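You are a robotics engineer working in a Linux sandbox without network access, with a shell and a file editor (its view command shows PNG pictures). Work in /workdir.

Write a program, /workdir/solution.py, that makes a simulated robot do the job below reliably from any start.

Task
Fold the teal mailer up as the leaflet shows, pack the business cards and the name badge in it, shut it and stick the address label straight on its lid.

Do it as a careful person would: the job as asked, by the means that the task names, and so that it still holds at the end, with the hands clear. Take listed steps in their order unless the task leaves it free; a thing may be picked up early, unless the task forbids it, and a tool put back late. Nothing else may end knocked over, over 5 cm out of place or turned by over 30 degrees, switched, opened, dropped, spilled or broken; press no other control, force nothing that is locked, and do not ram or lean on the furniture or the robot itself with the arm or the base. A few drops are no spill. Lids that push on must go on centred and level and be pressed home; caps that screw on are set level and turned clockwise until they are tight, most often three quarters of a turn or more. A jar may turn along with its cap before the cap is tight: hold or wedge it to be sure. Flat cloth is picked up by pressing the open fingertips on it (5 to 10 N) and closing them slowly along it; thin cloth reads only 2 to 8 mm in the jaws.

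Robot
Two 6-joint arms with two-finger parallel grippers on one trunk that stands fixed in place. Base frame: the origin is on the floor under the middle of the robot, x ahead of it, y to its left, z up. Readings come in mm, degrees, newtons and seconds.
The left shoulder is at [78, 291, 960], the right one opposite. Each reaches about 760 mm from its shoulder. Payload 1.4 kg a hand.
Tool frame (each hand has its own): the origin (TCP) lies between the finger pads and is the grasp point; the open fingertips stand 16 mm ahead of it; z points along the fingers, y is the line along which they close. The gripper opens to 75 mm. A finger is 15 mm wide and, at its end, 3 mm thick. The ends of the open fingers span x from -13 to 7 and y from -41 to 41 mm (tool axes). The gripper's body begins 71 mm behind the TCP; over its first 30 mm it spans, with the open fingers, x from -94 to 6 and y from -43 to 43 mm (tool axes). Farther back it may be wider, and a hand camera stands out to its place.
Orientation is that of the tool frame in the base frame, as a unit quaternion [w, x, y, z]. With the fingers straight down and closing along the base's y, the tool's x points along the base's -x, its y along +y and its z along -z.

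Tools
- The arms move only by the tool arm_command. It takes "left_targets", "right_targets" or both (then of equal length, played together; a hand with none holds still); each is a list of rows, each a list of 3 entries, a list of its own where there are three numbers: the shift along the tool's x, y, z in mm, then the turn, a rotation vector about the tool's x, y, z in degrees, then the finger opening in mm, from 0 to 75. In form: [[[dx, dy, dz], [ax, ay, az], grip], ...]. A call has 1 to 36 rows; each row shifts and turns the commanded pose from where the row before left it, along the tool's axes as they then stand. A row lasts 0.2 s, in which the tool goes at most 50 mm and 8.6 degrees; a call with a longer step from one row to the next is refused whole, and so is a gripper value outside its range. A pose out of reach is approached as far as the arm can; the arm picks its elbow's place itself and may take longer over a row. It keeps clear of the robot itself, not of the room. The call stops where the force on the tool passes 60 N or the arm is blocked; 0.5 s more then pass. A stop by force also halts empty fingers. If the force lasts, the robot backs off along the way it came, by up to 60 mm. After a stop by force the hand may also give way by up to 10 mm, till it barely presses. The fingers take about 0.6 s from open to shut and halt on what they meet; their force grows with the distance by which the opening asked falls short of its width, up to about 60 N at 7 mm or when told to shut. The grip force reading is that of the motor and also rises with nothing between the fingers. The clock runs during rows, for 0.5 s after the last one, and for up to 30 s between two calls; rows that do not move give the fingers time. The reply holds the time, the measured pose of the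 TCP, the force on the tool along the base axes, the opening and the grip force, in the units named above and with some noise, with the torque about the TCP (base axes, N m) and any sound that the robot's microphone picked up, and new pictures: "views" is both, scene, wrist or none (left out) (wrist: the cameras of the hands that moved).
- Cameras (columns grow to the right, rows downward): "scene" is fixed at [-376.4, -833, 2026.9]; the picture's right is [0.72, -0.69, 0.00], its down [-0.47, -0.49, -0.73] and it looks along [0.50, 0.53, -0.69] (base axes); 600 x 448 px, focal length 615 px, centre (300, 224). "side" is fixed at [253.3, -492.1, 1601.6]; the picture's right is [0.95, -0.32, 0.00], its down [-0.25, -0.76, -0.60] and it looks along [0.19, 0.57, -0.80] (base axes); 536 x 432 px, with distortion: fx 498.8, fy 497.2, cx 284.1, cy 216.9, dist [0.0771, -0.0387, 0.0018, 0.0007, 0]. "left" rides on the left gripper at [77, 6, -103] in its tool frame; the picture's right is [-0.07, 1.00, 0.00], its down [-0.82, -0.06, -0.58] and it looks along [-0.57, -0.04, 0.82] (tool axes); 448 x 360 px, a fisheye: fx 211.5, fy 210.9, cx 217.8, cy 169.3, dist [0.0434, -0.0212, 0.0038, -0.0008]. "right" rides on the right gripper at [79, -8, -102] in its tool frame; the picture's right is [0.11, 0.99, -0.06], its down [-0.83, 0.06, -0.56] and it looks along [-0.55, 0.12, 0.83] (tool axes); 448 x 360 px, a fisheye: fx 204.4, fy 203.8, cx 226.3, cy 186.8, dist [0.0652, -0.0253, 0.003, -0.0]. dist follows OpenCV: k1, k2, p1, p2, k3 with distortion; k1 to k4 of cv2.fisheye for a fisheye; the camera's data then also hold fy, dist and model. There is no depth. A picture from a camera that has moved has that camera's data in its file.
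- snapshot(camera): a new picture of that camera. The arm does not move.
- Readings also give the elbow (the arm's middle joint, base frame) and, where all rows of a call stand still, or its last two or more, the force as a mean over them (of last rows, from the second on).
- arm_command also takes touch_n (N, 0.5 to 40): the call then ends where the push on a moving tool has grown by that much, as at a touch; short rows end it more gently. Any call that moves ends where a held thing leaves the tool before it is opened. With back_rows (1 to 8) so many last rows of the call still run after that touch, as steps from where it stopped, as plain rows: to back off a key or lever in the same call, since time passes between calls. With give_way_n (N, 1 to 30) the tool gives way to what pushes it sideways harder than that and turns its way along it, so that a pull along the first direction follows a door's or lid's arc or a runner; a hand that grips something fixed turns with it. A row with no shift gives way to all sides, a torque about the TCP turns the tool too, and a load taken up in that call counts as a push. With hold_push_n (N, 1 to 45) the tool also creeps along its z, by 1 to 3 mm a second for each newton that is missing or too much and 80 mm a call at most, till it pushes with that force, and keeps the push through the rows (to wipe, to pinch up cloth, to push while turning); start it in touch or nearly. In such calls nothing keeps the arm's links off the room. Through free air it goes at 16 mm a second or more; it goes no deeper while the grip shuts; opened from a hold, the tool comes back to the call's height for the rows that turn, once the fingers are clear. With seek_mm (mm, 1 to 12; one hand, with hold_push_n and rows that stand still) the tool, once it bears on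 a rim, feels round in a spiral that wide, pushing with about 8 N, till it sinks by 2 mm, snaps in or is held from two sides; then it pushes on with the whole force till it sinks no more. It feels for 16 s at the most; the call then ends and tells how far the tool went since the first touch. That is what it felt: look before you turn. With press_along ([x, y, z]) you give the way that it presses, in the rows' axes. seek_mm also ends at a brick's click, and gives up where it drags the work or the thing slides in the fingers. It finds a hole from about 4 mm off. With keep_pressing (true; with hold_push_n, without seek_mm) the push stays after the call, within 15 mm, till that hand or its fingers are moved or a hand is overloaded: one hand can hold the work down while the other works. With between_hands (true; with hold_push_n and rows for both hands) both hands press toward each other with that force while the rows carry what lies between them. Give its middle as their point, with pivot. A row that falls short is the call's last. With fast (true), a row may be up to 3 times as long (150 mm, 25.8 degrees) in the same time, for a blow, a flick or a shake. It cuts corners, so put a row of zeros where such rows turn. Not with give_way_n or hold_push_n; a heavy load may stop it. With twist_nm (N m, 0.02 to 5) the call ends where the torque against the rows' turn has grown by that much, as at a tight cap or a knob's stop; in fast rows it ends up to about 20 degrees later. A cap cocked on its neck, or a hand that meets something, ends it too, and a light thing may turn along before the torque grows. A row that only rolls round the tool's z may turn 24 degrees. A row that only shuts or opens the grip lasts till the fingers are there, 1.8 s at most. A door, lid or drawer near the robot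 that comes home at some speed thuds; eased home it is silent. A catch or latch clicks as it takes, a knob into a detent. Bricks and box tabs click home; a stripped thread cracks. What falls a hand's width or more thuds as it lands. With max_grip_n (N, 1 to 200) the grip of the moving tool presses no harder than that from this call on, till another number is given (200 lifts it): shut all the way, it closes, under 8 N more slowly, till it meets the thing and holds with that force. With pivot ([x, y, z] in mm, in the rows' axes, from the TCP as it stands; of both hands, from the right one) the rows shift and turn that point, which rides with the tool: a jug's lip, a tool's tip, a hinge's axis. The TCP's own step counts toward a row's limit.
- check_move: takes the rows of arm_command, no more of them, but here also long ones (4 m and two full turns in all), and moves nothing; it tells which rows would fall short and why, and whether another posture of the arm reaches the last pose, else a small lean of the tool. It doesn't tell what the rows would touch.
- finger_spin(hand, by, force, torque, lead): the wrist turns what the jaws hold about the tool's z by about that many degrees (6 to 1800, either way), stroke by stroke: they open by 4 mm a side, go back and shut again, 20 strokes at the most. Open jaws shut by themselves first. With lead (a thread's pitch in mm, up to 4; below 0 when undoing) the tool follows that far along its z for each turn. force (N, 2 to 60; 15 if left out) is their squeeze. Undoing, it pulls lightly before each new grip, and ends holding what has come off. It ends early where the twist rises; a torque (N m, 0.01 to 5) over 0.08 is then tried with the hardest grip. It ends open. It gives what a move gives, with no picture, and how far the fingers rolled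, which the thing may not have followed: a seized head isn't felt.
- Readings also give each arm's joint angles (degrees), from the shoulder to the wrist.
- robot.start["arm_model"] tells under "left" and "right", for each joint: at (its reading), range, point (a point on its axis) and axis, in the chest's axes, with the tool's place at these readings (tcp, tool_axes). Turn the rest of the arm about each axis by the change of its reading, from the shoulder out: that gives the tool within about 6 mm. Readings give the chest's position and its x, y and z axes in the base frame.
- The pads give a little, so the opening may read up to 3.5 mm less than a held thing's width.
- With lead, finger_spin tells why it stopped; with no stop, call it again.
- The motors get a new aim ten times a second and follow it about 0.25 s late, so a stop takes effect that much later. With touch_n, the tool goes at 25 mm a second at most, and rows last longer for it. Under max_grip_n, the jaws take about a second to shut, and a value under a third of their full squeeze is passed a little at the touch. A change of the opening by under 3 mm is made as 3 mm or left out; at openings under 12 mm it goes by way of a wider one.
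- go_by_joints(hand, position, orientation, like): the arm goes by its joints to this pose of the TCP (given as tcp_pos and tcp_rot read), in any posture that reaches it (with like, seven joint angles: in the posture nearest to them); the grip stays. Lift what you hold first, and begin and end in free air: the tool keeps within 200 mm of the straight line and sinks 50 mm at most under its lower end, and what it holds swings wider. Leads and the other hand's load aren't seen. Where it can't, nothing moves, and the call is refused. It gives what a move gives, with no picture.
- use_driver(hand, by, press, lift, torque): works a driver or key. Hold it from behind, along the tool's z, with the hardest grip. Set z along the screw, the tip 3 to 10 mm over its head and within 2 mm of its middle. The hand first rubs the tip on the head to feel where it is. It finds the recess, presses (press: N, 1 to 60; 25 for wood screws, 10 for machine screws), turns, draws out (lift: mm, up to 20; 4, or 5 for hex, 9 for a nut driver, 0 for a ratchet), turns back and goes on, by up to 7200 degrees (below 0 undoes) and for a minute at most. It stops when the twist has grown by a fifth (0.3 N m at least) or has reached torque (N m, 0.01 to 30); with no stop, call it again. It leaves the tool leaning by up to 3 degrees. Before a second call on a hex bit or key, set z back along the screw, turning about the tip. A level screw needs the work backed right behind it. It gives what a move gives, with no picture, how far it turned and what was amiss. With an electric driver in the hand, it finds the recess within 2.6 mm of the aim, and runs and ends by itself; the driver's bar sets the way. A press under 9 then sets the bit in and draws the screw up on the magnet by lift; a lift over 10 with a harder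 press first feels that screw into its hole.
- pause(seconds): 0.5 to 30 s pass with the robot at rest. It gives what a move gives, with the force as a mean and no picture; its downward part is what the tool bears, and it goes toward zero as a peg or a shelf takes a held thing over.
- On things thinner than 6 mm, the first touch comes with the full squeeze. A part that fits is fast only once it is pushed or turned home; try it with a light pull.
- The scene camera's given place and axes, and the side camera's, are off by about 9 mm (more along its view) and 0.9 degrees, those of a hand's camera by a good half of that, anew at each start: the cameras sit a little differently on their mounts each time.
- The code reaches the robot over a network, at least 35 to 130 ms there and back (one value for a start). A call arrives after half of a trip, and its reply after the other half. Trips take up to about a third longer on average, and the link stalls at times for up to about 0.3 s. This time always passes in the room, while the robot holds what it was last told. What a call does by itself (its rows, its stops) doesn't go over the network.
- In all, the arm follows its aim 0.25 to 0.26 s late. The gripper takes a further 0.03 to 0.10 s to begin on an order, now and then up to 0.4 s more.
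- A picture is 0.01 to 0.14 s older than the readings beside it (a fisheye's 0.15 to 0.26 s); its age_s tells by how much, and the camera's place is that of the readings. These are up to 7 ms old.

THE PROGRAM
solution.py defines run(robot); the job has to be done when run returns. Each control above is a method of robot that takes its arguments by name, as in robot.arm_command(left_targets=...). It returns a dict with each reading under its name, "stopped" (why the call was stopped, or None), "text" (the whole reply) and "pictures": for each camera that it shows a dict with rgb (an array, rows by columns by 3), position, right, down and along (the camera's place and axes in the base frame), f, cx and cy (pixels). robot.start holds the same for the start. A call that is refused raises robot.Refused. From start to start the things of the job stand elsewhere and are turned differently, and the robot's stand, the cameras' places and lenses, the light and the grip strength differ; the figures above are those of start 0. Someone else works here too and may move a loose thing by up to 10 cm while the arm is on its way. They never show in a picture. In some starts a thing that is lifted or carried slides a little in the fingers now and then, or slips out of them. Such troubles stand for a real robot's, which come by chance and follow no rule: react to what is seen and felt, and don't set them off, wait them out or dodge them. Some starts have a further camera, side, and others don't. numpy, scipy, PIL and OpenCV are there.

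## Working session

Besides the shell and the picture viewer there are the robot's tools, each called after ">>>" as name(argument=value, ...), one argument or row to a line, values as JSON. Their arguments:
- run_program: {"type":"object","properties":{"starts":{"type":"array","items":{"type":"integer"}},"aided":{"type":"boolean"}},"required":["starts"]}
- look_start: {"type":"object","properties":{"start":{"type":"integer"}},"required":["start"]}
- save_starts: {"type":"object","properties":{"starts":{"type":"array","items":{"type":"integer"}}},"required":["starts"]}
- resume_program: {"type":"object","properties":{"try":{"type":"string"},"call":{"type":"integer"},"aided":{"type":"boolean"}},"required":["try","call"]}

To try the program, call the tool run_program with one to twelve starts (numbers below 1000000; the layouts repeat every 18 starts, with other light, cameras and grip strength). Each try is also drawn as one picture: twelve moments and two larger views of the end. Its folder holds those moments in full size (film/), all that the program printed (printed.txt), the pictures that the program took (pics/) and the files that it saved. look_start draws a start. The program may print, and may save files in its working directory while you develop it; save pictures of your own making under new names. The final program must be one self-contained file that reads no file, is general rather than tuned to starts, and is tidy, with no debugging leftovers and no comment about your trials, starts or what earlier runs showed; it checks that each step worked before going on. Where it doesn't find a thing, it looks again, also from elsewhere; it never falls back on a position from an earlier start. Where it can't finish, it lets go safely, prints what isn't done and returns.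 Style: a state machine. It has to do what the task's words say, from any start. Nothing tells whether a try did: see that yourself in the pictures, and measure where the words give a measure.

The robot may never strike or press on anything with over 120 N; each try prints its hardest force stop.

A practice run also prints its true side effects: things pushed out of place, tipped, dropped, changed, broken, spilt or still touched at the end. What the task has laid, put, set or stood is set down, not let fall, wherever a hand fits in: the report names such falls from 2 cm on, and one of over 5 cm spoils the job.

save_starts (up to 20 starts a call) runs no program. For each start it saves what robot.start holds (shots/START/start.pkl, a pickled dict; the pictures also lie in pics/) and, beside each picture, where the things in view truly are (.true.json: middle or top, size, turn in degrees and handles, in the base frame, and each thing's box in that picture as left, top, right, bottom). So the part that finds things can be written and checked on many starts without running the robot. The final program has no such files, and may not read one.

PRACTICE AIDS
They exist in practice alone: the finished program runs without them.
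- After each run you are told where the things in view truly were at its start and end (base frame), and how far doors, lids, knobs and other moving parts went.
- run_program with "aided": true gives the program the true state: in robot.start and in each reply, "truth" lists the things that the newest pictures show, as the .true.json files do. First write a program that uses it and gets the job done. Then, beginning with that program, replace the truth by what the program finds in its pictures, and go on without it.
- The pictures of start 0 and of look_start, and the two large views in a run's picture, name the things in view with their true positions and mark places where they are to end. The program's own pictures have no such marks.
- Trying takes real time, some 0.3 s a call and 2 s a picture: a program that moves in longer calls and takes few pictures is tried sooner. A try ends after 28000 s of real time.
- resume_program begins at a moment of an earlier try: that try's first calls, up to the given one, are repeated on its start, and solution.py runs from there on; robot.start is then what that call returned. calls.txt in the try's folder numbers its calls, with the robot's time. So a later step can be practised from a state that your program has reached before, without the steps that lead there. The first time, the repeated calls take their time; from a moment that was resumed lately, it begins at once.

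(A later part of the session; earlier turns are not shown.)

>>> run_program(
  starts=[54000,54002,54004,54006,54008,54010,54012,54014,54016],
)

```text
start 54000: the program ran to its end; ended at 1685 s after 715 calls; force stops 0; side effects: none; picture: runs/173_start54000/film.png
truly, at the start (base frame, mm): teal mailer middle [529.0, 61.0, 751.0], turned 86.0 degrees; business cards middle [401.0, -236.0, 759.0], turned -143.0 degrees; teal mailer inside top [525.0, 62.0, 752.0], turned 86.0 degrees; name badge middle [709.0, -113.0, 758.0], turned -91.0 degrees; address label middle [389.0, 375.0, 825.0], turned -94.0 degrees; teal mailer tuck flap middle [283.0, 76.0, 751.0], turned to -0.0 degrees (shut 90.0, open 0.0); teal mailer right lid wing middle [368.0, 186.0, 751.0], turned to 0.0 degrees (shut 90.0, open 0.0); teal mailer lid middle [363.0, 72.0, 751.0], turned to -0.0 degrees (shut 90.0, open 0.0); teal mailer back wall middle [445.0, 67.0, 751.0], turned to -0.0 degrees (shut 90.0, open 0.0); name slat middle [422.0, -433.0, 767.0], turned -90.0 degrees; teal mailer right back ear middle [454.0, 189.0, 751.0], turned to 0.0 degrees (shut 90.0, open 0.0); teal mailer left lid wing middle [354.0, -42.0, 751.0], turned to 0.0 degrees (shut 90.0, open 0.0); name slat middle [459.0, -432.0, 767.0], turned -90.0 degrees; name slat middle [497.0, -432.0, 767.0], turned -90.0 degrees; teal mailer left back ear middle [439.0, -56.0, 751.0], turned to 0.0 degrees (shut 90.0, open 0.0); teal mailer right outer wall middle [537.0, 191.0, 751.0], turned to -0.0 degrees (shut 90.0, open 0.0)
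truly, at the end (base frame, mm): teal mailer middle [426.0, -47.0, 751.0], turned -97.0 degrees; business cards middle [432.0, -81.0, 761.0], turned 173.0 degrees; teal mailer inside top [430.0, -48.0, 752.0], turned -97.0 degrees; name badge middle [443.0, -8.0, 760.0], turned 174.0 degrees; address label middle [422.0, -63.0, 808.0], turned -94.0 degrees; label feeder middle [433.0, 372.0, 787.0], turned -94.0 degrees; name slat middle [422.0, -433.0, 767.0], turned -90.0 degrees; name slat middle [459.0, -432.0, 767.0], turned -90.0 degrees; name slat middle [497.0, -432.0, 767.0], turned -90.0 degrees; teal mailer right wall top middle [415.0, -145.0, 809.0], turned to 95.7 degrees (shut 90.0, open 0.0); slat holder middle [516.0, -432.0, 757.0], turned -90.0 degrees; teal mailer right front ear middle [384.0, -141.0, 779.0], turned to 89.5 degrees (shut 90.0, open 0.0); name slat middle [535.0, -432.0, 767.0], turned -90.0 degrees; teal mailer right outer wall middle [414.0, -147.0, 780.0], turned to 89.6 degrees (shut 90.0, open 0.0); teal mailer right inner wall middle [415.0, -142.0, 780.0], turned to 83.6 degrees (shut 90.0, open 0.0); teal mailer right lid wing middle [416.0, -134.0, 786.0], turned to 102.5 degrees (shut 90.0, open 0.0)
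truly, parts that move: teal mailer tuck flap turns from 90 (shut) to 0 (open) degrees: -0 at the start, -0.1 to 113.9 on the way, 88 at the end; teal mailer right lid wing turns from 90 (shut) to 0 (open) degrees: 0 at the start, 0 to 172 on the way, 102.5 at the end; teal mailer lid turns from 90 (shut) to 0 (open) degrees: -0 at the start, -13.7 to 91.5 on the way, 91.5 at the end; teal mailer back wall turns from 90 (shut) to 0 (open) degrees: -0 at the start, -0 to 153.5 on the way, 90.7 at the end; teal mailer right back ear turns from 90 (shut) to 0 (open) degrees: 0 at the start, -31.7 to 160.5 on the way, 89.5 at the end; teal mailer left lid wing turns from 90 (shut) to 0 (open) degrees: 0 at the start, -18.7 to 172 on the way, 103 at the end; teal mailer left back ear turns from 90 (shut) to 0 (open) degrees: 0 at the start, -31.6 to 152.8 on the way, 89.5 at the end; teal mailer right outer wall turns from 90 (shut) to 0 (open) degrees: -0 at the start, -0 to 90.5 on the way, 89.6 at the end

start 54002: the program ran to its end; ended at 1573 s after 670 calls; force stops 0; side effects: none; picture: runs/173_start54002/film.png
truly, at the start (base frame, mm): teal mailer middle [524.0, 171.0, 745.0], turned 109.0 degrees; business cards middle [495.0, -233.0, 752.0], turned -18.0 degrees; teal mailer inside top [521.0, 170.0, 746.0], turned 109.0 degrees; name badge middle [444.0, -78.0, 752.0], turned 55.0 degrees; address label middle [407.0, 435.0, 819.0], turned -75.0 degrees; teal mailer right lid wing middle [328.0, 223.0, 745.0], turned to 0.0 degrees (shut 90.0, open 0.0); teal mailer right back ear middle [406.0, 260.0, 745.0], turned to 0.0 degrees (shut 90.0, open 0.0); name slat middle [430.0, -392.0, 761.0], turned -83.0 degrees; teal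 mailer right wall top middle [471.0, 324.0, 745.0], turned to 0.0 degrees (shut 90.0, open 0.0); teal mailer right outer wall middle [481.0, 294.0, 745.0], turned to -0.0 degrees (shut 90.0, open 0.0); teal mailer lid middle [367.0, 116.0, 745.0], turned to -0.0 degrees (shut 90.0, open 0.0); teal mailer right inner wall middle [461.0, 353.0, 745.0], turned to 0.0 degrees (shut 90.0, open 0.0); name slat middle [468.0, -387.0, 761.0], turned -83.0 degrees; teal mailer back wall middle [445.0, 144.0, 745.0], turned to -0.0 degrees (shut 90.0, open 0.0); teal mailer tuck flap middle [292.0, 90.0, 745.0], turned to -0.0 degrees (shut 90.0, open 0.0); label feeder middle [450.0, 446.0, 781.0], turned -75.0 degrees
truly, at the end (base frame, mm): teal mailer middle [467.0, 1.0, 745.0], turned -90.0 degrees; business cards middle [471.0, -35.0, 754.0], turned 0.0 degrees; teal mailer inside top [471.0, 1.0, 746.0], turned -90.0 degrees; name badge middle [476.0, 39.0, 754.0], turned 0.0 degrees; address label middle [465.0, -16.0, 802.0], turned -88.0 degrees; name slat middle [430.0, -392.0, 761.0], turned -83.0 degrees; label feeder middle [450.0, 446.0, 781.0], turned -75.0 degrees; name slat middle [468.0, -387.0, 761.0], turned -83.0 degrees; name slat middle [505.0, -383.0, 761.0], turned -83.0 degrees; slat holder middle [524.0, -380.0, 751.0], turned -83.0 degrees; name slat middle [543.0, -378.0, 761.0], turned -83.0 degrees; name slat middle [581.0, -374.0, 761.0], turned -83.0 degrees; teal mailer right wall top middle [467.0, -98.0, 803.0], turned to 92.9 degrees (shut 90.0, open 0.0); teal mailer left wall top middle [468.0, 100.0, 803.0], turned to 84.9 degrees (shut 90.0, open 0.0); teal mailer right front ear middle [436.0, -98.0, 772.0], turned to 89.5 degrees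 (shut 90.0, open 0.0); teal mailer left front ear middle [437.0, 100.0, 772.0], turned to 89.5 degrees (shut 90.0, open 0.0)
truly, parts that move: teal mailer right lid wing turns from 90 (shut) to 0 (open) degrees: 0 at the start, -1.1 to 172 on the way, 103 at the end; teal mailer right back ear turns from 90 (shut) to 0 (open) degrees: 0 at the start, -22.1 to 156.1 on the way, 89.5 at the end; teal mailer right wall top turns from 90 (shut) to 0 (open) degrees: 0 at the start, 0 to 103.2 on the way, 92.9 at the end; teal mailer right outer wall turns from 90 (shut) to 0 (open) degrees: -0 at the start, -0 to 90.5 on the way, 89.6 at the end; teal mailer lid turns from 90 (shut) to 0 (open) degrees: -0 at the start, -14.6 to 91.5 on the way, 91.5 at the end; teal mailer right inner wall turns from 90 (shut) to 0 (open) degrees: 0 at the start, 0 to 108.4 on the way, 87.1 at the end; teal mailer back wall turns from 90 (shut) to 0 (open) degrees: -0 at the start, -0 to 150.8 on the way, 90.7 at the end; teal mailer tuck flap turns from 90 (shut) to 0 (open) degrees: -0 at the start, -0.5 to 113.9 on the way, 88 at the end

start 54004: the program ran to its end; ended at 1516 s after 663 calls; force stops 0; side effects: none; picture: runs/173_start54004/film.png
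truly, at the start (base frame, mm): teal mailer middle [520.0, 123.0, 744.0], turned 138.0 degrees; business cards middle [620.0, -277.0, 753.0], turned 52.0 degrees; teal mailer inside top [518.0, 120.0, 745.0], turned 138.0 degrees; name badge middle [436.0, -241.0, 751.0], turned -79.0 degrees; address label middle [640.0, 306.0, 818.0], turned -50.0 degrees; teal mailer tuck flap middle [356.0, -61.0, 744.0], turned to -0.0 degrees (shut 90.0, open 0.0); teal mailer lid middle [409.0, -1.0, 744.0], turned to -0.0 degrees (shut 90.0, open 0.0); teal mailer right lid wing middle [323.0, 73.0, 744.0], turned to 0.0 degrees (shut 90.0, open 0.0); teal mailer right back ear middle [374.0, 143.0, 744.0], turned to 0.0 degrees (shut 90.0, open 0.0); teal mailer left lid wing middle [494.0, -78.0, 744.0], turned to 0.0 degrees (shut 90.0, open 0.0); teal mailer right inner wall middle [377.0, 251.0, 744.0], turned to 0.0 degrees (shut 90.0, open 0.0); teal mailer right wall top middle [400.0, 230.0, 744.0], turned to 0.0 degrees (shut 90.0, open 0.0); teal mailer right outer wall middle [423.0, 210.0, 744.0], turned to 0.0 degrees (shut 90.0, open 0.0); teal mailer back wall middle [464.0, 60.0, 744.0], turned to -0.0 degrees (shut 90.0, open 0.0); teal mailer left back ear middle [557.0, -20.0, 744.0], turned to 0.0 degrees (shut 90.0, open 0.0); teal mailer right front ear middle [483.0, 266.0, 744.0], turned to -0.0 degrees (shut 90.0, open 0.0)
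truly, at the end (base frame, mm): teal mailer middle [475.0, -35.0, 744.0], turned -87.0 degrees; business cards middle [480.0, -67.0, 755.0], turned 2.0 degrees; teal mailer inside top [479.0, -35.0, 745.0], turned -87.0 degrees; name badge middle [487.0, 7.0, 753.0], turned 2.0 degrees; address label middle [475.0, -54.0, 801.0], turned -86.0 degrees; name slat middle [517.0, -468.0, 760.0], turned -83.0 degrees; teal mailer right wall top middle [481.0, -134.0, 802.0], turned to 87.1 degrees (shut 90.0, open 0.0); name slat middle [555.0, -463.0, 760.0], turned -83.0 degrees; teal mailer right outer wall middle [481.0, -136.0, 773.0], turned to 89.6 degrees (shut 90.0, open 0.0); teal mailer right inner wall middle [481.0, -131.0, 774.0], turned to 92.7 degrees (shut 90.0, open 0.0); teal mailer right lid wing middle [480.0, -123.0, 779.0], turned to 102.9 degrees (shut 90.0, open 0.0); name slat middle [593.0, -458.0, 760.0], turned -83.0 degrees; teal mailer right back ear middle [511.0, -132.0, 771.0], turned to 89.5 degrees (shut 90.0, open 0.0); teal mailer left wall top middle [469.0, 63.0, 802.0], turned to 87.5 degrees (shut 90.0, open 0.0); slat holder middle [612.0, -456.0, 750.0], turned -83.0 degrees; teal mailer left front ear middle [438.0, 61.0, 772.0], turned to 89.5 degrees (shut 90.0, open 0.0)
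truly, parts that move: teal mailer tuck flap turns from 90 (shut) to 0 (open) degrees: -0 at the start, -0.1 to 113.9 on the way, 88 at the end; teal mailer lid turns from 90 (shut) to 0 (open) degrees: -0 at the start, -12.7 to 91.5 on the way, 91.5 at the end; teal mailer right lid wing turns from 90 (shut) to 0 (open) degrees: 0 at the start, -1.2 to 172 on the way, 102.9 at the end; teal mailer right back ear turns from 90 (shut) to 0 (open) degrees: 0 at the start, -15.5 to 158.2 on the way, 89.5 at the end; teal mailer left lid wing turns from 90 (shut) to 0 (open) degrees: 0 at the start, 0 to 172 on the way, 102.9 at the end; teal mailer right inner wall turns from 90 (shut) to 0 (open) degrees: 0 at the start, -0.1 to 105 on the way, 92.7 at the end; teal mailer right wall top turns from 90 (shut) to 0 (open) degrees: 0 at the start, 0 to 103.4 on the way, 87.1 at the end; teal mailer right outer wall turns from 90 (shut) to 0 (open) degrees: 0 at the start, 0 to 90.5 on the way, 89.6 at the end

start 54006: the program ran to its end; ended at 1437 s after 609 calls; force stops 0; side effects: none; picture: runs/173_start54006/film.png
truly, at the start (base frame, mm): teal mailer middle [439.0, -60.0, 758.0], turned -130.0 degrees; business cards middle [591.0, -393.0, 766.0], turned -166.0 degrees; teal mailer inside top [442.0, -62.0, 759.0], turned -130.0 degrees; name badge middle [403.0, -350.0, 765.0], turned 94.0 degrees; address label middle [585.0, 241.0, 832.0], turned -94.0 degrees; teal mailer right inner wall middle [315.0, -206.0, 758.0], turned to 0.0 degrees (shut 90.0, open 0.0); teal mailer right wall top middle [335.0, -183.0, 758.0], turned to 0.0 degrees (shut 90.0, open 0.0); teal mailer right outer wall middle [355.0, -159.0, 758.0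], turned to 0.0 degrees (shut 90.0, open 0.0); teal mailer right back ear middle [423.0, -206.0, 758.0], turned to 0.0 degrees (shut 90.0, open 0.0); teal mailer front wall middle [375.0, -5.0, 758.0], turned to 0.0 degrees (shut 90.0, open 0.0); teal mailer right front ear middle [297.0, -100.0, 758.0], turned to -0.0 degrees (shut 90.0, open 0.0); teal mailer right lid wing middle [494.0, -255.0, 758.0], turned to 0.0 degrees (shut 90.0, open 0.0); teal mailer left front ear middle [455.0, 87.0, 758.0], turned to -0.0 degrees (shut 90.0, open 0.0); teal mailer back wall middle [503.0, -114.0, 758.0], turned to -0.0 degrees (shut 90.0, open 0.0); teal mailer left outer wall middle [523.0, 40.0, 758.0], turned to 0.0 degrees (shut 90.0, open 0.0); teal mailer lid middle [566.0, -167.0, 758.0], turned to -0.0 degrees (shut 90.0, open 0.0)
truly, at the end (base frame, mm): teal mailer middle [485.0, -109.0, 758.0], turned -101.0 degrees; business cards middle [480.0, -146.0, 768.0], turned 170.0 degrees; teal mailer inside top [489.0, -110.0, 759.0], turned -101.0 degrees; name badge middle [499.0, -76.0, 767.0], turned 169.0 degrees; address label middle [480.0, -127.0, 815.0], turned -100.0 degrees; name slat middle [298.0, -567.0, 773.0], turned -103.0 degrees; name slat middle [333.0, -575.0, 773.0], turned -103.0 degrees; teal mailer right wall top middle [467.0, -206.0, 815.0], turned to 95.5 degrees (shut 90.0, open 0.0); name slat middle [368.0, -583.0, 773.0], turned -103.0 degrees; teal mailer right front ear middle [436.0, -200.0, 785.0], turned to 89.5 degrees (shut 90.0, open 0.0); teal mailer right outer wall middle [466.0, -208.0, 787.0], turned to 89.6 degrees (shut 90.0, open 0.0); teal mailer right inner wall middle [467.0, -203.0, 787.0], turned to 83.8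 degrees (shut 90.0, open 0.0); teal mailer right lid wing middle [468.0, -195.0, 792.0], turned to 102.6 degrees (shut 90.0, open 0.0); name slat middle [403.0, -592.0, 773.0], turned -103.0 degrees; slat holder middle [386.0, -587.0, 763.0], turned -103.0 degrees; teal mailer right back ear middle [497.0, -212.0, 785.0], turned to 89.5 degrees (shut 90.0, open 0.0)
truly, parts that move: teal mailer right inner wall turns from 90 (shut) to 0 (open) degrees: 0 at the start, 0 to 106.5 on the way, 83.8 at the end; teal mailer right wall top turns from 90 (shut) to 0 (open) degrees: 0 at the start, 0 to 102.8 on the way, 95.5 at the end; teal mailer right outer wall turns from 90 (shut) to 0 (open) degrees: 0 at the start, 0 to 90.5 on the way, 89.6 at the end; teal mailer right back ear turns from 90 (shut) to 0 (open) degrees: 0 at the start, -22.5 to 152 on the way, 89.5 at the end; teal mailer front wall turns from 90 (shut) to 0 (open) degrees: 0 at the start, 0 to 146.4 on the way, 89.2 at the end; teal mailer right front ear turns from 90 (shut) to 0 (open) degrees: -0 at the start, -20.5 to 149.6 on the way, 89.5 at the end; teal mailer right lid wing turns from 90 (shut) to 0 (open) degrees: 0 at the start, -3.8 to 171.6 on the way, 102.6 at the end; teal mailer left front ear turns from 90 (shut) to 0 (open) degrees: -0 at the start, -20.5 to 144.1 on the way, 89.5 at the end

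start 54008: the program ran to its end; ended at 1984 s after 939 calls; force stops 0; side effects: none; picture: runs/173_start54008/film.png
truly, at the start (base frame, mm): teal mailer middle [408.0, 144.0, 758.0], turned -35.0 degrees; business cards middle [542.0, -75.0, 765.0], turned 25.0 degrees; teal mailer inside top [410.0, 147.0, 759.0], turned -35.0 degrees; name badge middle [529.0, -215.0, 765.0], turned -134.0 degrees; address label middle [547.0, 438.0, 832.0], turned -70.0 degrees; teal mailer left outer wall middle [302.0, 219.0, 758.0], turned to 0.0 degrees (shut 90.0, open 0.0); teal mailer left wall top middle [276.0, 237.0, 758.0], turned to 0.0 degrees (shut 90.0, open 0.0); teal mailer left back ear middle [355.0, 282.0, 758.0], turned to 0.0 degrees (shut 90.0, open 0.0); teal mailer left inner wall middle [251.0, 255.0, 758.0], turned to 0.0 degrees (shut 90.0, open 0.0); teal mailer left front ear middle [260.0, 147.0, 758.0], turned to -0.0 degrees (shut 90.0, open 0.0); teal mailer back wall middle [456.0, 213.0, 758.0], turned to -0.0 degrees (shut 90.0, open 0.0); teal mailer front wall middle [360.0, 76.0, 758.0], turned to 0.0 degrees (shut 90.0, open 0.0); teal mailer left lid wing middle [412.0, 348.0, 758.0], turned to 0.0 degrees (shut 90.0, open 0.0); name slat middle [489.0, -407.0, 774.0], turned -78.0 degrees; teal mailer lid middle [504.0, 281.0, 758.0], turned to -0.0 degrees (shut 90.0, open 0.0); name slat middle [527.0, -399.0, 774.0], turned -78.0 degrees
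truly, at the end (base frame, mm): teal mailer middle [387.0, 50.0, 758.0], turned -93.0 degrees; business cards middle [396.0, 17.0, 767.0], turned -2.0 degrees; teal mailer inside top [391.0, 50.0, 759.0], turned -93.0 degrees; name badge middle [396.0, 88.0, 767.0], turned 178.0 degrees; address label middle [547.0, 438.0, 832.0], turned -70.0 degrees; name slat middle [489.0, -407.0, 774.0], turned -78.0 degrees; teal mailer left lid wing middle [425.0, 136.0, 871.0], turned to 102.7 degrees (shut 90.0, open 0.0); teal mailer left wall top middle [392.0, 149.0, 815.0], turned to 96.1 degrees (shut 90.0, open 0.0); name slat middle [527.0, -399.0, 774.0], turned -78.0 degrees; teal mailer left front ear middle [361.0, 150.0, 785.0], turned to 89.5 degrees (shut 90.0, open 0.0); teal mailer left outer wall middle [392.0, 151.0, 787.0], turned to 89.6 degrees (shut 90.0, open 0.0); teal mailer left inner wall middle [392.0, 146.0, 787.0], turned to 83.2 degrees (shut 90.0, open 0.0); name slat middle [565.0, -390.0, 774.0], turned -78.0 degrees; teal mailer left back ear middle [423.0, 147.0, 785.0], turned to 89.5 degrees (shut 90.0, open 0.0); teal mailer tuck flap middle [418.0, 48.0, 935.0], turned to 63.6 degrees (shut 90.0, open 0.0); slat holder middle [583.0, -386.0, 764.0], turned -78.0 degrees
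truly, parts that move: teal mailer left outer wall turns from 90 (shut) to 0 (open) degrees: 0 at the start, 0 to 90.5 on the way, 89.6 at the end; teal mailer left wall top turns from 90 (shut) to 0 (open) degrees: 0 at the start, -0.2 to 102.9 on the way, 96.1 at the end; teal mailer left back ear turns from 90 (shut) to 0 (open) degrees: 0 at the start, -35.6 to 158.7 on the way, 89.5 at the end; teal mailer left inner wall turns from 90 (shut) to 0 (open) degrees: 0 at the start, 0 to 106.5 on the way, 83.2 at the end; teal mailer left front ear turns from 90 (shut) to 0 (open) degrees: -0 at the start, -19.9 to 161.1 on the way, 89.5 at the end; teal mailer back wall turns from 90 (shut) to 0 (open) degrees: -0 at the start, -0 to 154.3 on the way, 90.3 at the end; teal mailer front wall turns from 90 (shut) to 0 (open) degrees: 0 at the start, 0 to 146.2 on the way, 89.9 at the end; teal mailer left lid wing turns from 90 (shut) to 0 (open) degrees: 0 at the start, 0 to 172 on the way, 102.7 at the end
shut: something holds the left hand back
shut: something holds the left hand back
shut: something holds the left hand back
shut: something holds the left hand back
shut: something holds the left hand back
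shut: something holds the left hand back
shut: something holds the left hand back
shut: something holds the left hand back
shut: something holds the left hand back
shut: something holds the left hand back
shut: something holds the left hand back
shut: something holds the left hand back
shut: something holds the left hand back
shut: something holds the left hand back
Not done: shut, press lid, take label, stick label, press label, inspect

start 54010: the program ran to its end; ended at 1989 s after 975 calls; force stops 0; side effects: none; picture: runs/173_start54010/film.png
truly, at the start (base frame, mm): teal mailer middle [409.0, 124.0, 760.0], turned -37.0 degrees; business cards middle [565.0, -170.0, 769.0], turned 87.0 degrees; teal mailer inside top [411.0, 127.0, 761.0], turned -37.0 degrees; name badge middle [460.0, -226.0, 767.0], turned -128.0 degrees; address label middle [327.0, 411.0, 835.0], turned -78.0 degrees; teal mailer left wall top middle [279.0, 220.0, 760.0], turned to 0.0 degrees (shut 90.0, open 0.0); teal mailer left outer wall middle [305.0, 201.0, 760.0], turned to 0.0 degrees (shut 90.0, open 0.0); teal mailer left back ear middle [360.0, 263.0, 760.0], turned to 0.0 degrees (shut 90.0, open 0.0); teal mailer left inner wall middle [255.0, 238.0, 760.0], turned to 0.0 degrees (shut 90.0, open 0.0); name slat middle [398.0, -453.0, 776.0], turned -86.0 degrees; name slat middle [435.0, -450.0, 776.0], turned -86.0 degrees; teal mailer left front ear middle [261.0, 130.0, 760.0], turned to -0.0 degrees (shut 90.0, open 0.0); teal mailer left lid wing middle [418.0, 327.0, 760.0], turned to 0.0 degrees (shut 90.0, open 0.0); label feeder middle [370.0, 421.0, 797.0], turned -78.0 degrees; teal mailer back wall middle [459.0, 191.0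, 760.0], turned to -0.0 degrees (shut 90.0, open 0.0); name slat middle [471.0, -448.0, 776.0], turned -86.0 degrees
truly, at the end (base frame, mm): teal mailer middle [411.0, 10.0, 760.0], turned -98.0 degrees; business cards middle [413.0, -22.0, 771.0], turned -8.0 degrees; teal mailer inside top [415.0, 10.0, 761.0], turned -98.0 degrees; name badge middle [427.0, 50.0, 769.0], turned 171.0 degrees; address label middle [406.0, -3.0, 817.0], turned -96.0 degrees; label feeder middle [370.0, 421.0, 797.0], turned -78.0 degrees; name slat middle [398.0, -453.0, 776.0], turned -86.0 degrees; name slat middle [435.0, -450.0, 776.0], turned -86.0 degrees; name slat middle [471.0, -448.0, 776.0], turned -86.0 degrees; slat holder middle [489.0, -447.0, 766.0], turned -86.0 degrees; name slat middle [508.0, -446.0, 776.0], turned -86.0 degrees; name slat middle [544.0, -443.0, 776.0], turned -86.0 degrees; teal mailer left wall top middle [425.0, 108.0, 818.0], turned to 91.3 degrees (shut 90.0, open 0.0); teal mailer right wall top middle [397.0, -88.0, 818.0], turned to 95.3 degrees (shut 90.0, open 0.0); teal mailer left front ear middle [394.0, 112.0, 788.0], turned to 89.5 degrees (shut 90.0, open 0.0); teal mailer left outer wall middle [425.0, 110.0, 790.0], turned to 89.5 degrees (shut 90.0, open 0.0)
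truly, parts that move: teal mailer left wall top turns from 90 (shut) to 0 (open) degrees: 0 at the start, 0 to 103.3 on the way, 91.3 at the end; teal mailer left outer wall turns from 90 (shut) to 0 (open) degrees: 0 at the start, 0 to 90.6 on the way, 89.5 at the end; teal mailer left back ear turns from 90 (shut) to 0 (open) degrees: 0 at the start, -27.6 to 153.7 on the way, 89.5 at the end; teal mailer left inner wall turns from 90 (shut) to 0 (open) degrees: 0 at the start, 0 to 103.4 on the way, 88 at the end; teal mailer left front ear turns from 90 (shut) to 0 (open) degrees: -0 at the start, -22.7 to 161 on the way, 89.5 at the end; teal mailer left lid wing turns from 90 (shut) to 0 (open) degrees: 0 at the start, -0.8 to 172 on the way, 102.6 at the end; teal mailer back wall turns from 90 (shut) to 0 (open) degrees: -0 at the start, -0.1 to 152.5 on the way, 90.9 at the end; teal mailer front wall turns from 90 (shut) to 0 (open) degrees: 0 at the start, 0 to 147.2 on the way, 89.5 at the end
shut: something holds the left hand back
shut: something holds the left hand back
shut: something holds the left hand back
shut: something holds the left hand back
shut: something holds the left hand back
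shut: something holds the left hand back
shut: something holds the left hand back
shut: something holds the left hand back
shut: something holds the left hand back
shut: something holds the left hand back
shut: something holds the left hand back

start 54012: the program ran to its end; ended at 1528 s after 635 calls; force stops 0; side effects: none; picture: runs/173_start54012/film.png
truly, at the start (base frame, mm): teal mailer middle [423.0, -19.0, 758.0], turned -85.0 degrees; business cards middle [555.0, -256.0, 767.0], turned -146.0 degrees; teal mailer inside top [427.0, -19.0, 759.0], turned -85.0 degrees; name badge middle [410.0, -282.0, 765.0], turned 55.0 degrees; address label middle [616.0, 239.0, 833.0], turned -124.0 degrees; teal mailer left front ear middle [331.0, 96.0, 758.0], turned to -0.0 degrees (shut 90.0, open 0.0); name slat middle [331.0, -508.0, 774.0], turned -96.0 degrees; name slat middle [369.0, -512.0, 774.0], turned -96.0 degrees; teal mailer front wall middle [340.0, -26.0, 758.0], turned to 0.0 degrees (shut 90.0, open 0.0); teal mailer left outer wall middle [412.0, 111.0, 758.0], turned to 0.0 degrees (shut 90.0, open 0.0); teal mailer left wall top middle [409.0, 142.0, 758.0], turned to 0.0 degrees (shut 90.0, open 0.0); name slat middle [407.0, -516.0, 774.0], turned -96.0 degrees; teal mailer left inner wall middle [407.0, 172.0, 758.0], turned to 0.0 degrees (shut 90.0, open 0.0); slat holder middle [426.0, -518.0, 764.0], turned -96.0 degrees; name slat middle [445.0, -520.0, 774.0], turned -96.0 degrees; teal mailer left back ear middle [495.0, 110.0, 758.0], turned to 0.0 degrees (shut 90.0, open 0.0)
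truly, at the end (base frame, mm): teal mailer middle [461.0, -1.0, 758.0], turned -90.0 degrees; business cards middle [461.0, -35.0, 769.0], turned -180.0 degrees; teal mailer inside top [465.0, -1.0, 759.0], turned -90.0 degrees; name badge middle [469.0, 37.0, 767.0], turned 1.0 degrees; address label middle [457.0, -24.0, 815.0], turned -91.0 degrees; name slat middle [331.0, -508.0, 774.0], turned -96.0 degrees; name slat middle [369.0, -512.0, 774.0], turned -96.0 degrees; name slat middle [407.0, -516.0, 774.0], turned -96.0 degrees; slat holder middle [426.0, -518.0, 764.0], turned -96.0 degrees; name slat middle [445.0, -520.0, 774.0], turned -96.0 degrees; name slat middle [483.0, -525.0, 774.0], turned -96.0 degrees; name slat middle [521.0, -529.0, 774.0], turned -96.0 degrees; teal mailer left wall top middle [460.0, 98.0, 816.0], turned to 96.4 degrees (shut 90.0, open 0.0); teal mailer right wall top middle [462.0, -100.0, 816.0], turned to 95.7 degrees (shut 90.0, open 0.0); teal mailer right front ear middle [431.0, -100.0, 786.0], turned to 89.5 degrees (shut 90.0, open 0.0); teal mailer left front ear middle [429.0, 97.0, 786.0], turned to 89.5 degrees (shut 90.0, open 0.0)
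truly, parts that move: teal mailer left front ear turns from 90 (shut) to 0 (open) degrees: -0 at the start, -19.9 to 160.5 on the way, 89.5 at the end; teal mailer front wall turns from 90 (shut) to 0 (open) degrees: 0 at the start, 0 to 146.2 on the way, 89.7 at the end; teal mailer left outer wall turns from 90 (shut) to 0 (open) degrees: 0 at the start, 0 to 90.5 on the way, 89.6 at the end; teal mailer left wall top turns from 90 (shut) to 0 (open) degrees: 0 at the start, -0.2 to 102.7 on the way, 96.4 at the end; teal mailer left inner wall turns from 90 (shut) to 0 (open) degrees: 0 at the start, 0 to 107.4 on the way, 83.3 at the end; teal mailer left back ear turns from 90 (shut) to 0 (open) degrees: 0 at the start, -30.8 to 158.6 on the way, 89.5 at the end; teal mailer right inner wall turns from 90 (shut) to 0 (open) degrees: 0 at the start, -0.1 to 108.2 on the way, 83.6 at the end; teal mailer right front ear turns from 90 (shut) to 0 (open) degrees: -0 at the start, -19.9 to 153.1 on the way, 89.5 at the end

start 54014: the program ran to its end; ended at 1521 s after 639 calls; force stops 0; side effects: none; picture: runs/173_start54014/film.png
truly, at the start (base frame, mm): teal mailer middle [430.0, 113.0, 756.0], turned -64.0 degrees; business cards middle [660.0, -127.0, 764.0], turned -126.0 degrees; teal mailer inside top [433.0, 115.0, 757.0], turned -64.0 degrees; name badge middle [467.0, -204.0, 764.0], turned 119.0 degrees; address label middle [570.0, 458.0, 831.0], turned -102.0 degrees; teal mailer left front ear middle [302.0, 188.0, 756.0], turned to -0.0 degrees (shut 90.0, open 0.0); teal mailer left wall top middle [360.0, 258.0, 756.0], turned to 0.0 degrees (shut 90.0, open 0.0); teal mailer left outer wall middle [373.0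, 230.0, 756.0], turned to 0.0 degrees (shut 90.0, open 0.0); teal mailer left inner wall middle [346.0, 286.0, 756.0], turned to 0.0 degrees (shut 90.0, open 0.0); teal mailer left back ear middle [451.0, 259.0, 756.0], turned to 0.0 degrees (shut 90.0, open 0.0); teal mailer right front ear middle [409.0, -33.0, 756.0], turned to -0.0 degrees (shut 90.0, open 0.0); teal mailer front wall middle [354.0, 77.0, 756.0], turned to 0.0 degrees (shut 90.0, open 0.0); teal mailer back wall middle [505.0, 149.0, 756.0], turned to -0.0 degrees (shut 90.0, open 0.0); teal mailer left lid wing middle [532.0, 289.0, 756.0], turned to 0.0 degrees (shut 90.0, open 0.0); teal mailer right outer wall middle [486.0, -4.0, 756.0], turned to 0.0 degrees (shut 90.0, open 0.0); teal mailer right wall top middle [500.0, -32.0, 756.0], turned to 0.0 degrees (shut 90.0, open 0.0)
truly, at the end (base frame, mm): teal mailer middle [452.0, 57.0, 756.0], turned -84.0 degrees; business cards middle [464.0, 20.0, 766.0], turned -174.0 degrees; teal mailer inside top [456.0, 57.0, 757.0], turned -84.0 degrees; address label middle [452.0, 36.0, 814.0], turned -82.0 degrees; teal mailer left wall top middle [441.0, 155.0, 814.0], turned to 95.7 degrees (shut 90.0, open 0.0); name slat middle [533.0, -349.0, 774.0], turned -76.0 degrees; teal mailer left front ear middle [410.0, 151.0, 784.0], turned to 89.5 degrees (shut 90.0, open 0.0); teal mailer left outer wall middle [440.0, 157.0, 786.0], turned to 89.6 degrees (shut 90.0, open 0.0); teal mailer left inner wall middle [441.0, 152.0, 786.0], turned to 83.5 degrees (shut 90.0, open 0.0); teal mailer left lid wing middle [442.0, 144.0, 791.0], turned to 102.7 degrees (shut 90.0, open 0.0); teal mailer left back ear middle [471.0, 158.0, 784.0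], turned to 89.5 degrees (shut 90.0, open 0.0); name slat middle [572.0, -339.0, 774.0], turned -76.0 degrees; label feeder middle [613.0, 449.0, 793.0], turned -102.0 degrees; name slat middle [611.0, -329.0, 774.0], turned -76.0 degrees; teal mailer lid middle [452.0, 57.0, 812.0], turned to 91.5 degrees (shut 90.0, open 0.0); teal mailer front wall middle [397.0, 51.0, 785.0], turned to 89.6 degrees (shut 90.0, open 0.0)
truly, parts that move: teal mailer left front ear turns from 90 (shut) to 0 (open) degrees: -0 at the start, -19.5 to 161.9 on the way, 89.5 at the end; teal mailer left wall top turns from 90 (shut) to 0 (open) degrees: 0 at the start, -0.2 to 102.8 on the way, 95.7 at the end; teal mailer left outer wall turns from 90 (shut) to 0 (open) degrees: 0 at the start, -0.1 to 90.5 on the way, 89.6 at the end; teal mailer left inner wall turns from 90 (shut) to 0 (open) degrees: 0 at the start, 0 to 105.4 on the way, 83.5 at the end; teal mailer left back ear turns from 90 (shut) to 0 (open) degrees: 0 at the start, -18.6 to 153.8 on the way, 89.5 at the end; teal mailer right front ear turns from 90 (shut) to 0 (open) degrees: -0 at the start, -19.5 to 145.4 on the way, 89.5 at the end; teal mailer front wall turns from 90 (shut) to 0 (open) degrees: 0 at the start, 0 to 146.1 on the way, 89.6 at the end; teal mailer back wall turns from 90 (shut) to 0 (open) degrees: -0 at the start, -0 to 148.5 on the way, 90.7 at the end

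start 54016: the program ran to its end; ended at 1556 s after 673 calls; force stops 0; side effects: none; picture: runs/173_start54016/film.png
truly, at the start (base frame, mm): teal mailer middle [382.0, -102.0, 749.0], turned -94.0 degrees; business cards middle [408.0, -388.0, 757.0], turned -72.0 degrees; teal mailer inside top [386.0, -102.0, 750.0], turned -94.0 degrees; name badge middle [514.0, -302.0, 756.0], turned -98.0 degrees; address label middle [452.0, 235.0, 823.0], turned -63.0 degrees; teal mailer left front ear middle [309.0, 27.0, 749.0], turned to -0.0 degrees (shut 90.0, open 0.0); name slat middle [307.0, -588.0, 766.0], turned -95.0 degrees; teal mailer front wall middle [299.0, -95.0, 749.0], turned to 0.0 degrees (shut 90.0, open 0.0); teal mailer left outer wall middle [392.0, 28.0, 749.0], turned to 0.0 degrees (shut 90.0, open 0.0); teal mailer left wall top middle [394.0, 59.0, 749.0], turned to 0.0 degrees (shut 90.0, open 0.0); name slat middle [347.0, -591.0, 766.0], turned -95.0 degrees; teal mailer left inner wall middle [397.0, 90.0, 749.0], turned to 0.0 degrees (shut 90.0, open 0.0); name slat middle [387.0, -595.0, 766.0], turned -95.0 degrees; teal mailer left back ear middle [474.0, 14.0, 749.0], turned to 0.0 degrees (shut 90.0, open 0.0); slat holder middle [407.0, -597.0, 755.0], turned -95.0 degrees; name slat middle [427.0, -598.0, 766.0], turned -95.0 degrees
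truly, at the end (base frame, mm): teal mailer middle [474.0, -71.0, 749.0], turned -88.0 degrees; teal mailer inside top [478.0, -71.0, 750.0], turned -88.0 degrees; name badge middle [479.0, -34.0, 758.0], turned 1.0 degrees; address label middle [477.0, -89.0, 806.0], turned -88.0 degrees; name slat middle [307.0, -588.0, 766.0], turned -95.0 degrees; label feeder middle [491.0, 255.0, 785.0], turned -62.0 degrees; name slat middle [347.0, -591.0, 766.0], turned -95.0 degrees; name slat middle [387.0, -595.0, 766.0], turned -95.0 degrees; teal mailer right wall top middle [478.0, -170.0, 807.0], turned to 91.8 degrees (shut 90.0, open 0.0); name slat middle [427.0, -598.0, 766.0], turned -95.0 degrees; slat holder middle [407.0, -597.0, 755.0], turned -95.0 degrees; teal mailer right front ear middle [447.0, -171.0, 776.0], turned to 89.5 degrees (shut 90.0, open 0.0); teal mailer right outer wall middle [478.0, -172.0, 778.0], turned to 89.6 degrees (shut 90.0, open 0.0); name slat middle [467.0, -602.0, 766.0], turned -95.0 degrees; teal mailer right inner wall middle [478.0, -167.0, 778.0], turned to 87.9 degrees (shut 90.0, open 0.0); teal mailer right lid wing middle [477.0, -159.0, 784.0], turned to 102.8 degrees (shut 90.0, open 0.0)
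truly, parts that move: teal mailer left front ear turns from 90 (shut) to 0 (open) degrees: -0 at the start, -21.7 to 151 on the way, 89.5 at the end; teal mailer front wall turns from 90 (shut) to 0 (open) degrees: 0 at the start, 0 to 146.9 on the way, 89.7 at the end; teal mailer left outer wall turns from 90 (shut) to 0 (open) degrees: 0 at the start, -0.4 to 90.5 on the way, 89.6 at the end; teal mailer left wall top turns from 90 (shut) to 0 (open) degrees: 0 at the start, -0.3 to 103.6 on the way, 96.2 at the end; teal mailer left inner wall turns from 90 (shut) to 0 (open) degrees: 0 at the start, 0 to 103.6 on the way, 83.3 at the end; teal mailer left back ear turns from 90 (shut) to 0 (open) degrees: 0 at the start, -21.5 to 153.7 on the way, 89.5 at the end; teal mailer right inner wall turns from 90 (shut) to 0 (open) degrees: 0 at the start, 0 to 109.2 on the way, 87.9 at the end; teal mailer back wall turns from 90 (shut) to 0 (open) degrees: -0 at the start, -0 to 149.4 on the way, 90.7 at the end
fold_sides: the left hand does not hold what it should
```

```bash
cd /workdir/s && grep -n "def flap_script" -A75 70_moves.py; sed -n 8,34p 70_moves.py; cd /workdir/runs/173_start54008; ls; ls pics | tail -45 | grep png | tr '\n' ' '; grep -n snapshot calls.txt | tail -40 | cut -d: -f2 | tr '\n' ';'
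```

```text
238:def flap_script(hand, mailer, peak):
239-    """One hand pinches the tuck flap and twists it forward, while the other holds the box."""
240-    def at(twist, lid=mailer['back'] + mailer['lid'] - 90):
241-        return on_lid(hand, 20, 18, 1.0, lid, twist)
242-
243-    other, start, rest = OTHER[hand], mailer['flap'], SPRING * peak
244-    wall = on_front_wall(other, 90)
245-    bend = [Way(at(twist, np.interp(twist, (0, 60, 110), (-3, -14, -24))), 0, (0, 0.6, -2), 8) for twist in np.linspace(start, peak, 5)]
246-    return (pinch(other, wall) + [Step(other, [Way(wall, force=down(9))])] + pinch(hand, at(start), 45, 85)
247-            + [Step(hand, bend, width=ONE_WALL, rest=SET_TIME, folds={'flap': rest, 'lid': 0})]
248-            + unpinch(hand, at(rest, 0), 20, 75) + unpinch(other, wall))
249-
250-
251-def tuck_stages(lid, flap):
252-    """The way of tucking in: the lid's angle, the flap's, how far down the flap the finger is, and the hand's tilt.
253-
254-    A lid that stands stiffly bears a fingertip on the flap's face. One that hangs ajar would give way
255-    to that, so there the finger's flat draws the flap in by its edge."""
256-    if lid < 36:
257-        held = 1.5 * max(lid, 0) + 2
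258-        tilt = 5 + 0.45 * held
259-        corners = [(lid, flap, 42, tilt), (held, 84, 42, tilt), (held, 114, 38, tilt)]
260-    else:
261-        corners = [(lid, flap, 62, np.clip(lid + flap - 100, 3, 20)), (50, max(flap, 72), 65, 13),
262-                   (49, 92, 65, 17), (47, 115, 64, 20), (49, 116, 42, 27)]
263-    corners = np.array(corners + [(58, 116, 38, 30), (70, 115, 33, 26), (76, 110, 24, 15), (83, 102, 11, 6)])
264-    return np.vstack([np.linspace(a, b, 1 + int(norm((b - a) * [1.3, 1, 1, 0]) / 9), endpoint=False)
265-                      for a, b in zip(corners, corners[1:])] + [corners[-1]])
266-
267-
268-def shut_script(hand, mailer):
269-    """One finger bends the flap in and the other steers the lid down, while the other hand backs the box."""
270-    hinge = shift(-SIDE[hand] * 20, HALF_DEPTH, WALL)
271-
272-    def by_flap(lid, flap, radius, tilt, slack=0.0, above=0.0):
273-        near = (place(turn(X, lid) @ shift(0, 0, LID_DEPTH) @ turn(X, flap) @ shift(0, 1.5, min(radius, FLAP)))
274-                + place(turn(X, tilt) @ shift(0, 0, min(FLAP - radius, 0))))
275-        span = (1 - near @ [0, cos(lid), sin(lid)]) / cos(lid - tilt)
276-        opening = min(span + slack, WIDE_OPEN)
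277-        middle = (opening - slack * (radius > FLAP)) / 2
278-        return Way(hinge @ shift(*near + above * UP) @ turn(X, tilt) @ leaning(hand, 0, middle, 0, 0.3), opening, speed=7)
279-
280-    def on_top(push, above=0.0):
281-        return Way(leaning(hand, place(hinge)[X], -36, WALL + above, 0.3), 62, down(push), 7 + above / 6)
282-
283-    def behind(x, gap, z, push=0.0):
284-        return Way(tip(-s * x, HALF_DEPTH + 5 + gap, z, (s * 0.9, -0.03, -1)), 0, down(push))
285-
286-    other, s = OTHER[hand], SIDE[hand]
287-    stages = tuck_stages(mailer['back'] + mailer['lid'] - 90, mailer['flap'])
288-    return [Step(other, [behind(150, 30, 50), behind(25, 16, 10), behind(25, 0, 6), behind(25, 0, 0), behind(25, 0, 0, 10)], True),
289-            Step(hand, [by_flap(*stages[0], 10, above) for above in (40, 2)], True),
290-            Step(hand, [by_flap(*stage) for stage in stages[1:]], steer=7),
291-            Step(hand, [on_top(3), on_top(8)], rest=SET_TIME),
292-            Step(hand, [on_top(0), on_top(0, 70)], folds={'lid': 88, 'flap': 92}),
293-            Step(other, [behind(25, 0, 0), behind(25, 16, 12), behind(150, 30, 50)])]
294-
295-
296-def push_script(hand, distance):
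297-    """The open fingertips push the shut box away by its front wall."""
298-    def at(y, z, speed=8):
299-        return Way(tip(0, y - HALF_DEPTH - 19, z, (0, 0.15, -1)), WIDE_OPEN, speed=speed)
300-
301-    return [Step(hand, [at(-22, 80), at(-12, 40), at(distance, 40), at(distance - 12, 40), at(distance - 30, 85, 18)], True)]
302-
303-
304-def press_script(hand, spots, push):
305-    """A fingertip presses on the shut lid at each of these spots (x, y)."""
306-    steps = []
307-    for x, y in spots:
308-        high, on = (leaning(hand, x, y, WALL + 2 + above, 0.6) for above in (40, 0))
309-        steps += [Step(hand, [Way(high), Way(on), Way(on, force=down(push))], True), Step(hand, [Way(on), Way(high, speed=20)])]
310-    return steps
311-
312-
ONE_WALL, DOUBLE_WALL = (0.4, 5.0), (3.0, 16.0)
SPRING = 0.6            # the part of a bend that stays in a crease
FIRST_PEAK = 118        # as far as a wrist can twist the front wall
SET_TIME = 12           # how long a crease is held overbent


def tip(x, y, z, along, camera=(0, -1, 0)):
    """A fingertip pose, by its place, the way the fingers point and the side the camera is on."""
    return shift(x, y, z) @ facing(along, camera)


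def down(newtons):
    return 0, 0, -newtons


def leaning(hand, x, y, z, lean):
    """A pose with the jaws closing along y and the hand leaning out to its own side."""
    return tip(x, y, z, (-SIDE[hand] * lean, 0, -1), (SIDE[hand], 0, 0))


def hold_down(hand, x, y, opening, force, tilt=0.0):
    """Steps that press the card to the bench, and that leave it; with a tilt the hand leans to the front."""
    high, low, on = (shift(SIDE[hand] * x, y, z) @ turn(X, tilt) @ leaning(hand, 0, 0, 0, 0.8) for z in (70, 9, 1))
    return ([Step(hand, [Way(high, opening), Way(low, opening, speed=20), Way(on, opening), Way(on, opening, force)], True)],
            [Step(hand, [Way(on, opening), Way(high, opening, speed=20)])])


calls.txt
film
film.png
pics
printed.txt
solution.py
629_left.png 660_right.png 661_left.png 691_right.png 692_left.png 725_right.png 726_left.png 757_right.png 758_left.png 788_right.png 789_left.png 818_right.png 819_left.png 849_right.png 850_left.png 881_right.png 882_left.png 911_right.png 912_left.png 941_right.png 942_left.png 971_right.png 972_left.png 437 1040.4 s snapshot;439 1044.0 s snapshot;452 1062.1 s snapshot;460 1083.8 s snapshot;461 1083.9 s snapshot;464 1090.5 s snapshot;479 1153.0 s snapshot;480 1153.1 s snapshot;491 1204.7 s snapshot;492 1204.8 s snapshot;509 1265.7 s snapshot;510 1265.8 s snapshot;539 1311.3 s snapshot;540 1311.4 s snapshot;570 1358.6 s snapshot;571 1358.7 s snapshot;601 1405.7 s snapshot;602 1405.8 s snapshot;631 1451.7 s snapshot;632 1451.8 s snapshot;665 1501.9 s snapshot;666 1502.0 s snapshot;696 1549.1 s snapshot;697 1549.2 s snapshot;726 1603.6 s snapshot;727 1603.8 s snapshot;756 1653.8 s snapshot;757 1653.9 s snapshot;786 1708.8 s snapshot;787 1709.0 s snapshot;817 1772.6 s snapshot;818 1772.7 s snapshot;847 1834.1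 s snapshot;848 1834.3 s snapshot;876 1882.6 s snapshot;877 1882.7 s snapshot;906 1928.7 s snapshot;907 1928.9 s snapshot;936 1974.2 s snapshot;937 1974.3 s snapshot;
```

View /workdir/runs/173_start54008/film.png

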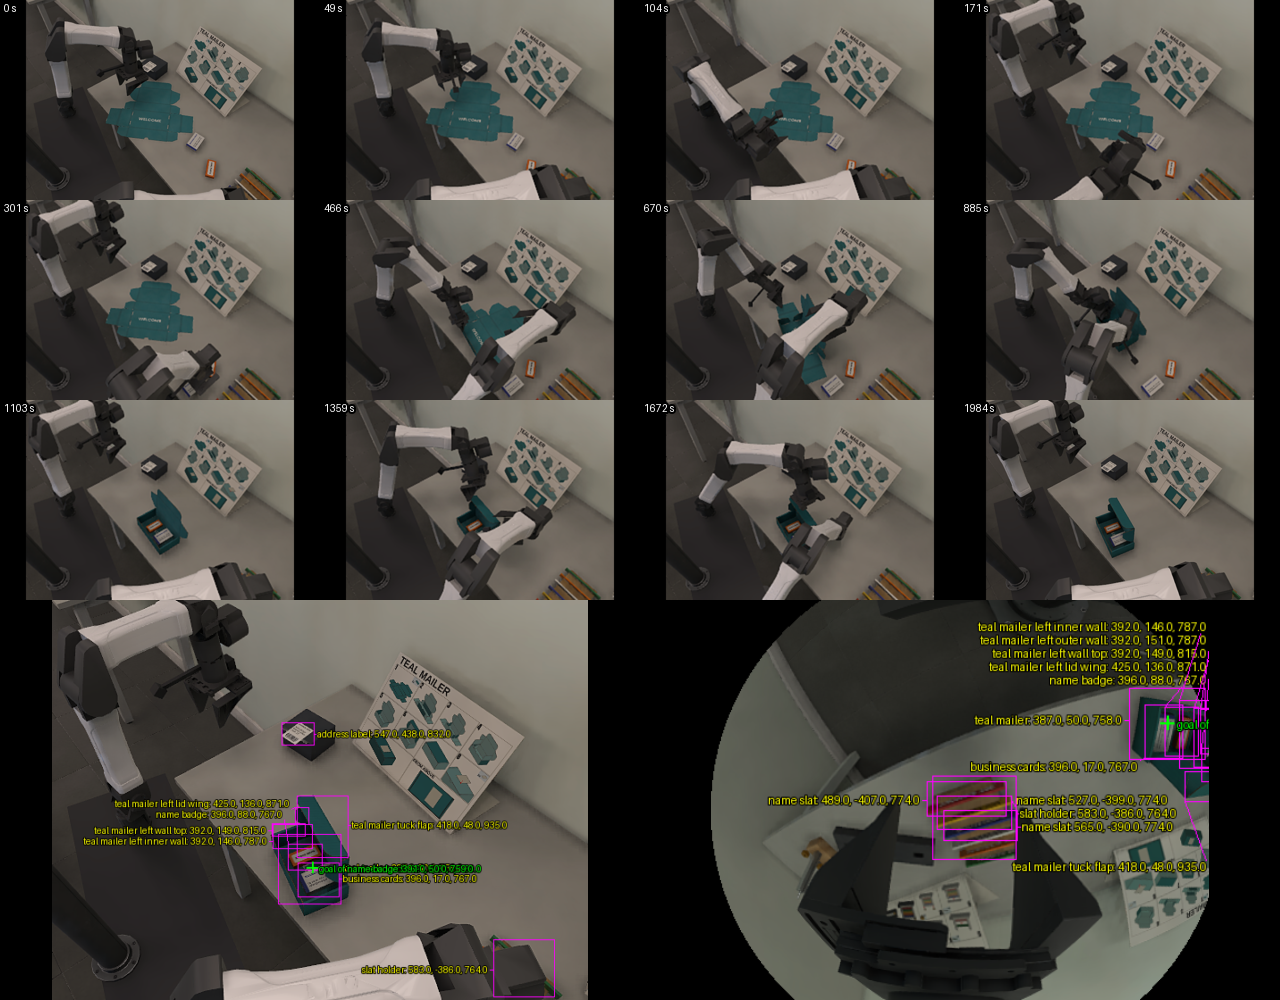

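```bash
cd /workdir/runs; grep -c "^shut: " 1[3-7]*/out.txt 1[3-7]*/printed.txt | grep -v ":0" ; grep -h "^shut: " 1[4-7]*/out.txt 1[4-7]*/printed.txt | sort | uniq -c; cat /workdir/s/tk.py | cut -c1-300; sed -n 511,541p 173_start54008/calls.txt | awk '{printf "%s:%s%s ",$1,$2,substr($4,1,1)}'; grep -A14 " shut$" 168_start36004/out.txt | head -30
```

```text
138_start235/out.txt:1
149_start258/out.txt:1
151_start270/out.txt:1
151_start276/out.txt:1
152_start273/out.txt:1
152_start275/out.txt:1
168_start36004/out.txt:2
168_start720015/out.txt:1
153_start5404/printed.txt:1
153_start5406/printed.txt:2
153_start5414/printed.txt:1
173_start54008/printed.txt:14
173_start54010/printed.txt:11
     29 shut: something holds the left hand back
      8 shut: something holds the right hand back
# tk.py pattern stride offset: runs the tracker on saved cases
import sys;exec(open('offd.py').read())
C=cases(sys.argv[1])[int(sys.argv[3])::int(sys.argv[2])];R=[];t0=time.time()
for c in C:
    if c['truth'] is None: continue
    V=case_views(c);g,t=Mailer(*c['guess']),Mailer(*c['truth']);u=[n for n in c['unsure'] if n!='floor']
    fx={'floor'}|{n for h in HANDS if g[h+' outer']>85 and t[h+' outer']>85 and (h+' outer' not in u or len(u)>5) for n in locked_side(h)}
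    mm,m=find_mailer(g,V,set(u)-fx,set(PANEL)-fx,np.random.default_rng(0));k='*%.2f'%mm;e=np.r_[place(m.pose-t.pose)[:2],wrap(yaw_of(m.pose)-yaw_of(t.pose))];R.append((c['id'],e,m.angles-t.angles,mm,(m.pose,m.angles)))
    bad=['%s %d>%d/%d'%(SHORT(n),g[n],m[n],t[n]) for n in PANEL if abs(m[n]-t[n])>(7 if 'top' not in n and 'inner' not in n else 999)]
    if bad or norm(e[:2])>4 or abs(e[2])>1.5 or mm>.06: print(c['id'],c['state'][-5:],len(u),e.round(1),k,*bad)
E=np.array([r[1] for r in R]);print(len(R),'pose p50/p90',np.percentile(abs(E),(50,90),axis=0).ravel(),'mm',np.percentile([r[3] for r in R],(50,90)),'t',round((time.time()-t0)/len(R),1))
print(*['%s %.0f'%(SHORT(n),v) for n,v in zip(PANEL,np.percentile(abs(np.array([r[2] for r in R])),90,axis=0))])
pickle.dump(R,open(f'/tmp/tk{sys.argv[3]}.pkl','wb'))
511:1270.3a 512:1274.4a 513:1275.2a 514:1276.0a 515:1280.2a 516:1282.5a 517:1283.3a 518:1284.2a 519:1286.0a 520:1287.0a 521:1288.0a 522:1289.0a 523:1289.8a 524:1290.7a 525:1291.5a 526:1292.8a 527:1293.6a 528:1294.4a 529:1295.2a 530:1296.0a 531:1296.8a 532:1297.9a 533:1298.8a 534:1299.6a 535:1302.6a 536:1305.6a 537:1309.1a 538:1311.2a 539:1311.3s 540:1311.4s 541:1316.6a #585 t1388 shut
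    site 1 (array([410. ,  72. , 746.1]), np.float64(-90.0)) 13.7 [136, 144] 4
    strain 8.7
    leans {'r': -12}
    M 422,62,746/-93 
    strain 0.0
    leans {'l': 0, 'r': 0}
shut: something holds the left hand back
#620 t1444 shut
    M 417,62,746/-95 lw=100
    site 1 False 2.0 [264, 2] 4
    strain 0.0
    leans {'l': 0, 'r': 0}
shut: something holds the left hand back
#649 t1494 shut
    M 413,61,746/-97 
    site 1 False 2.0 [272, 2] 4
    strain 0.0
    leans {'l': 0, 'r': 0}
    M 407,61,746/-99 LID=84 fl=92
#695 t1579 shut
#695 t1579 press_lid
    strain 0.0
    leans {'r': 0}
    gape 61.5 58.0
#705 t1597 take_label
    label 26.2 85 15 1 [120.7 701.4] 0.0
    strain 8.1
    leans {'r': 0}
    M 484,47,746/-99 
```

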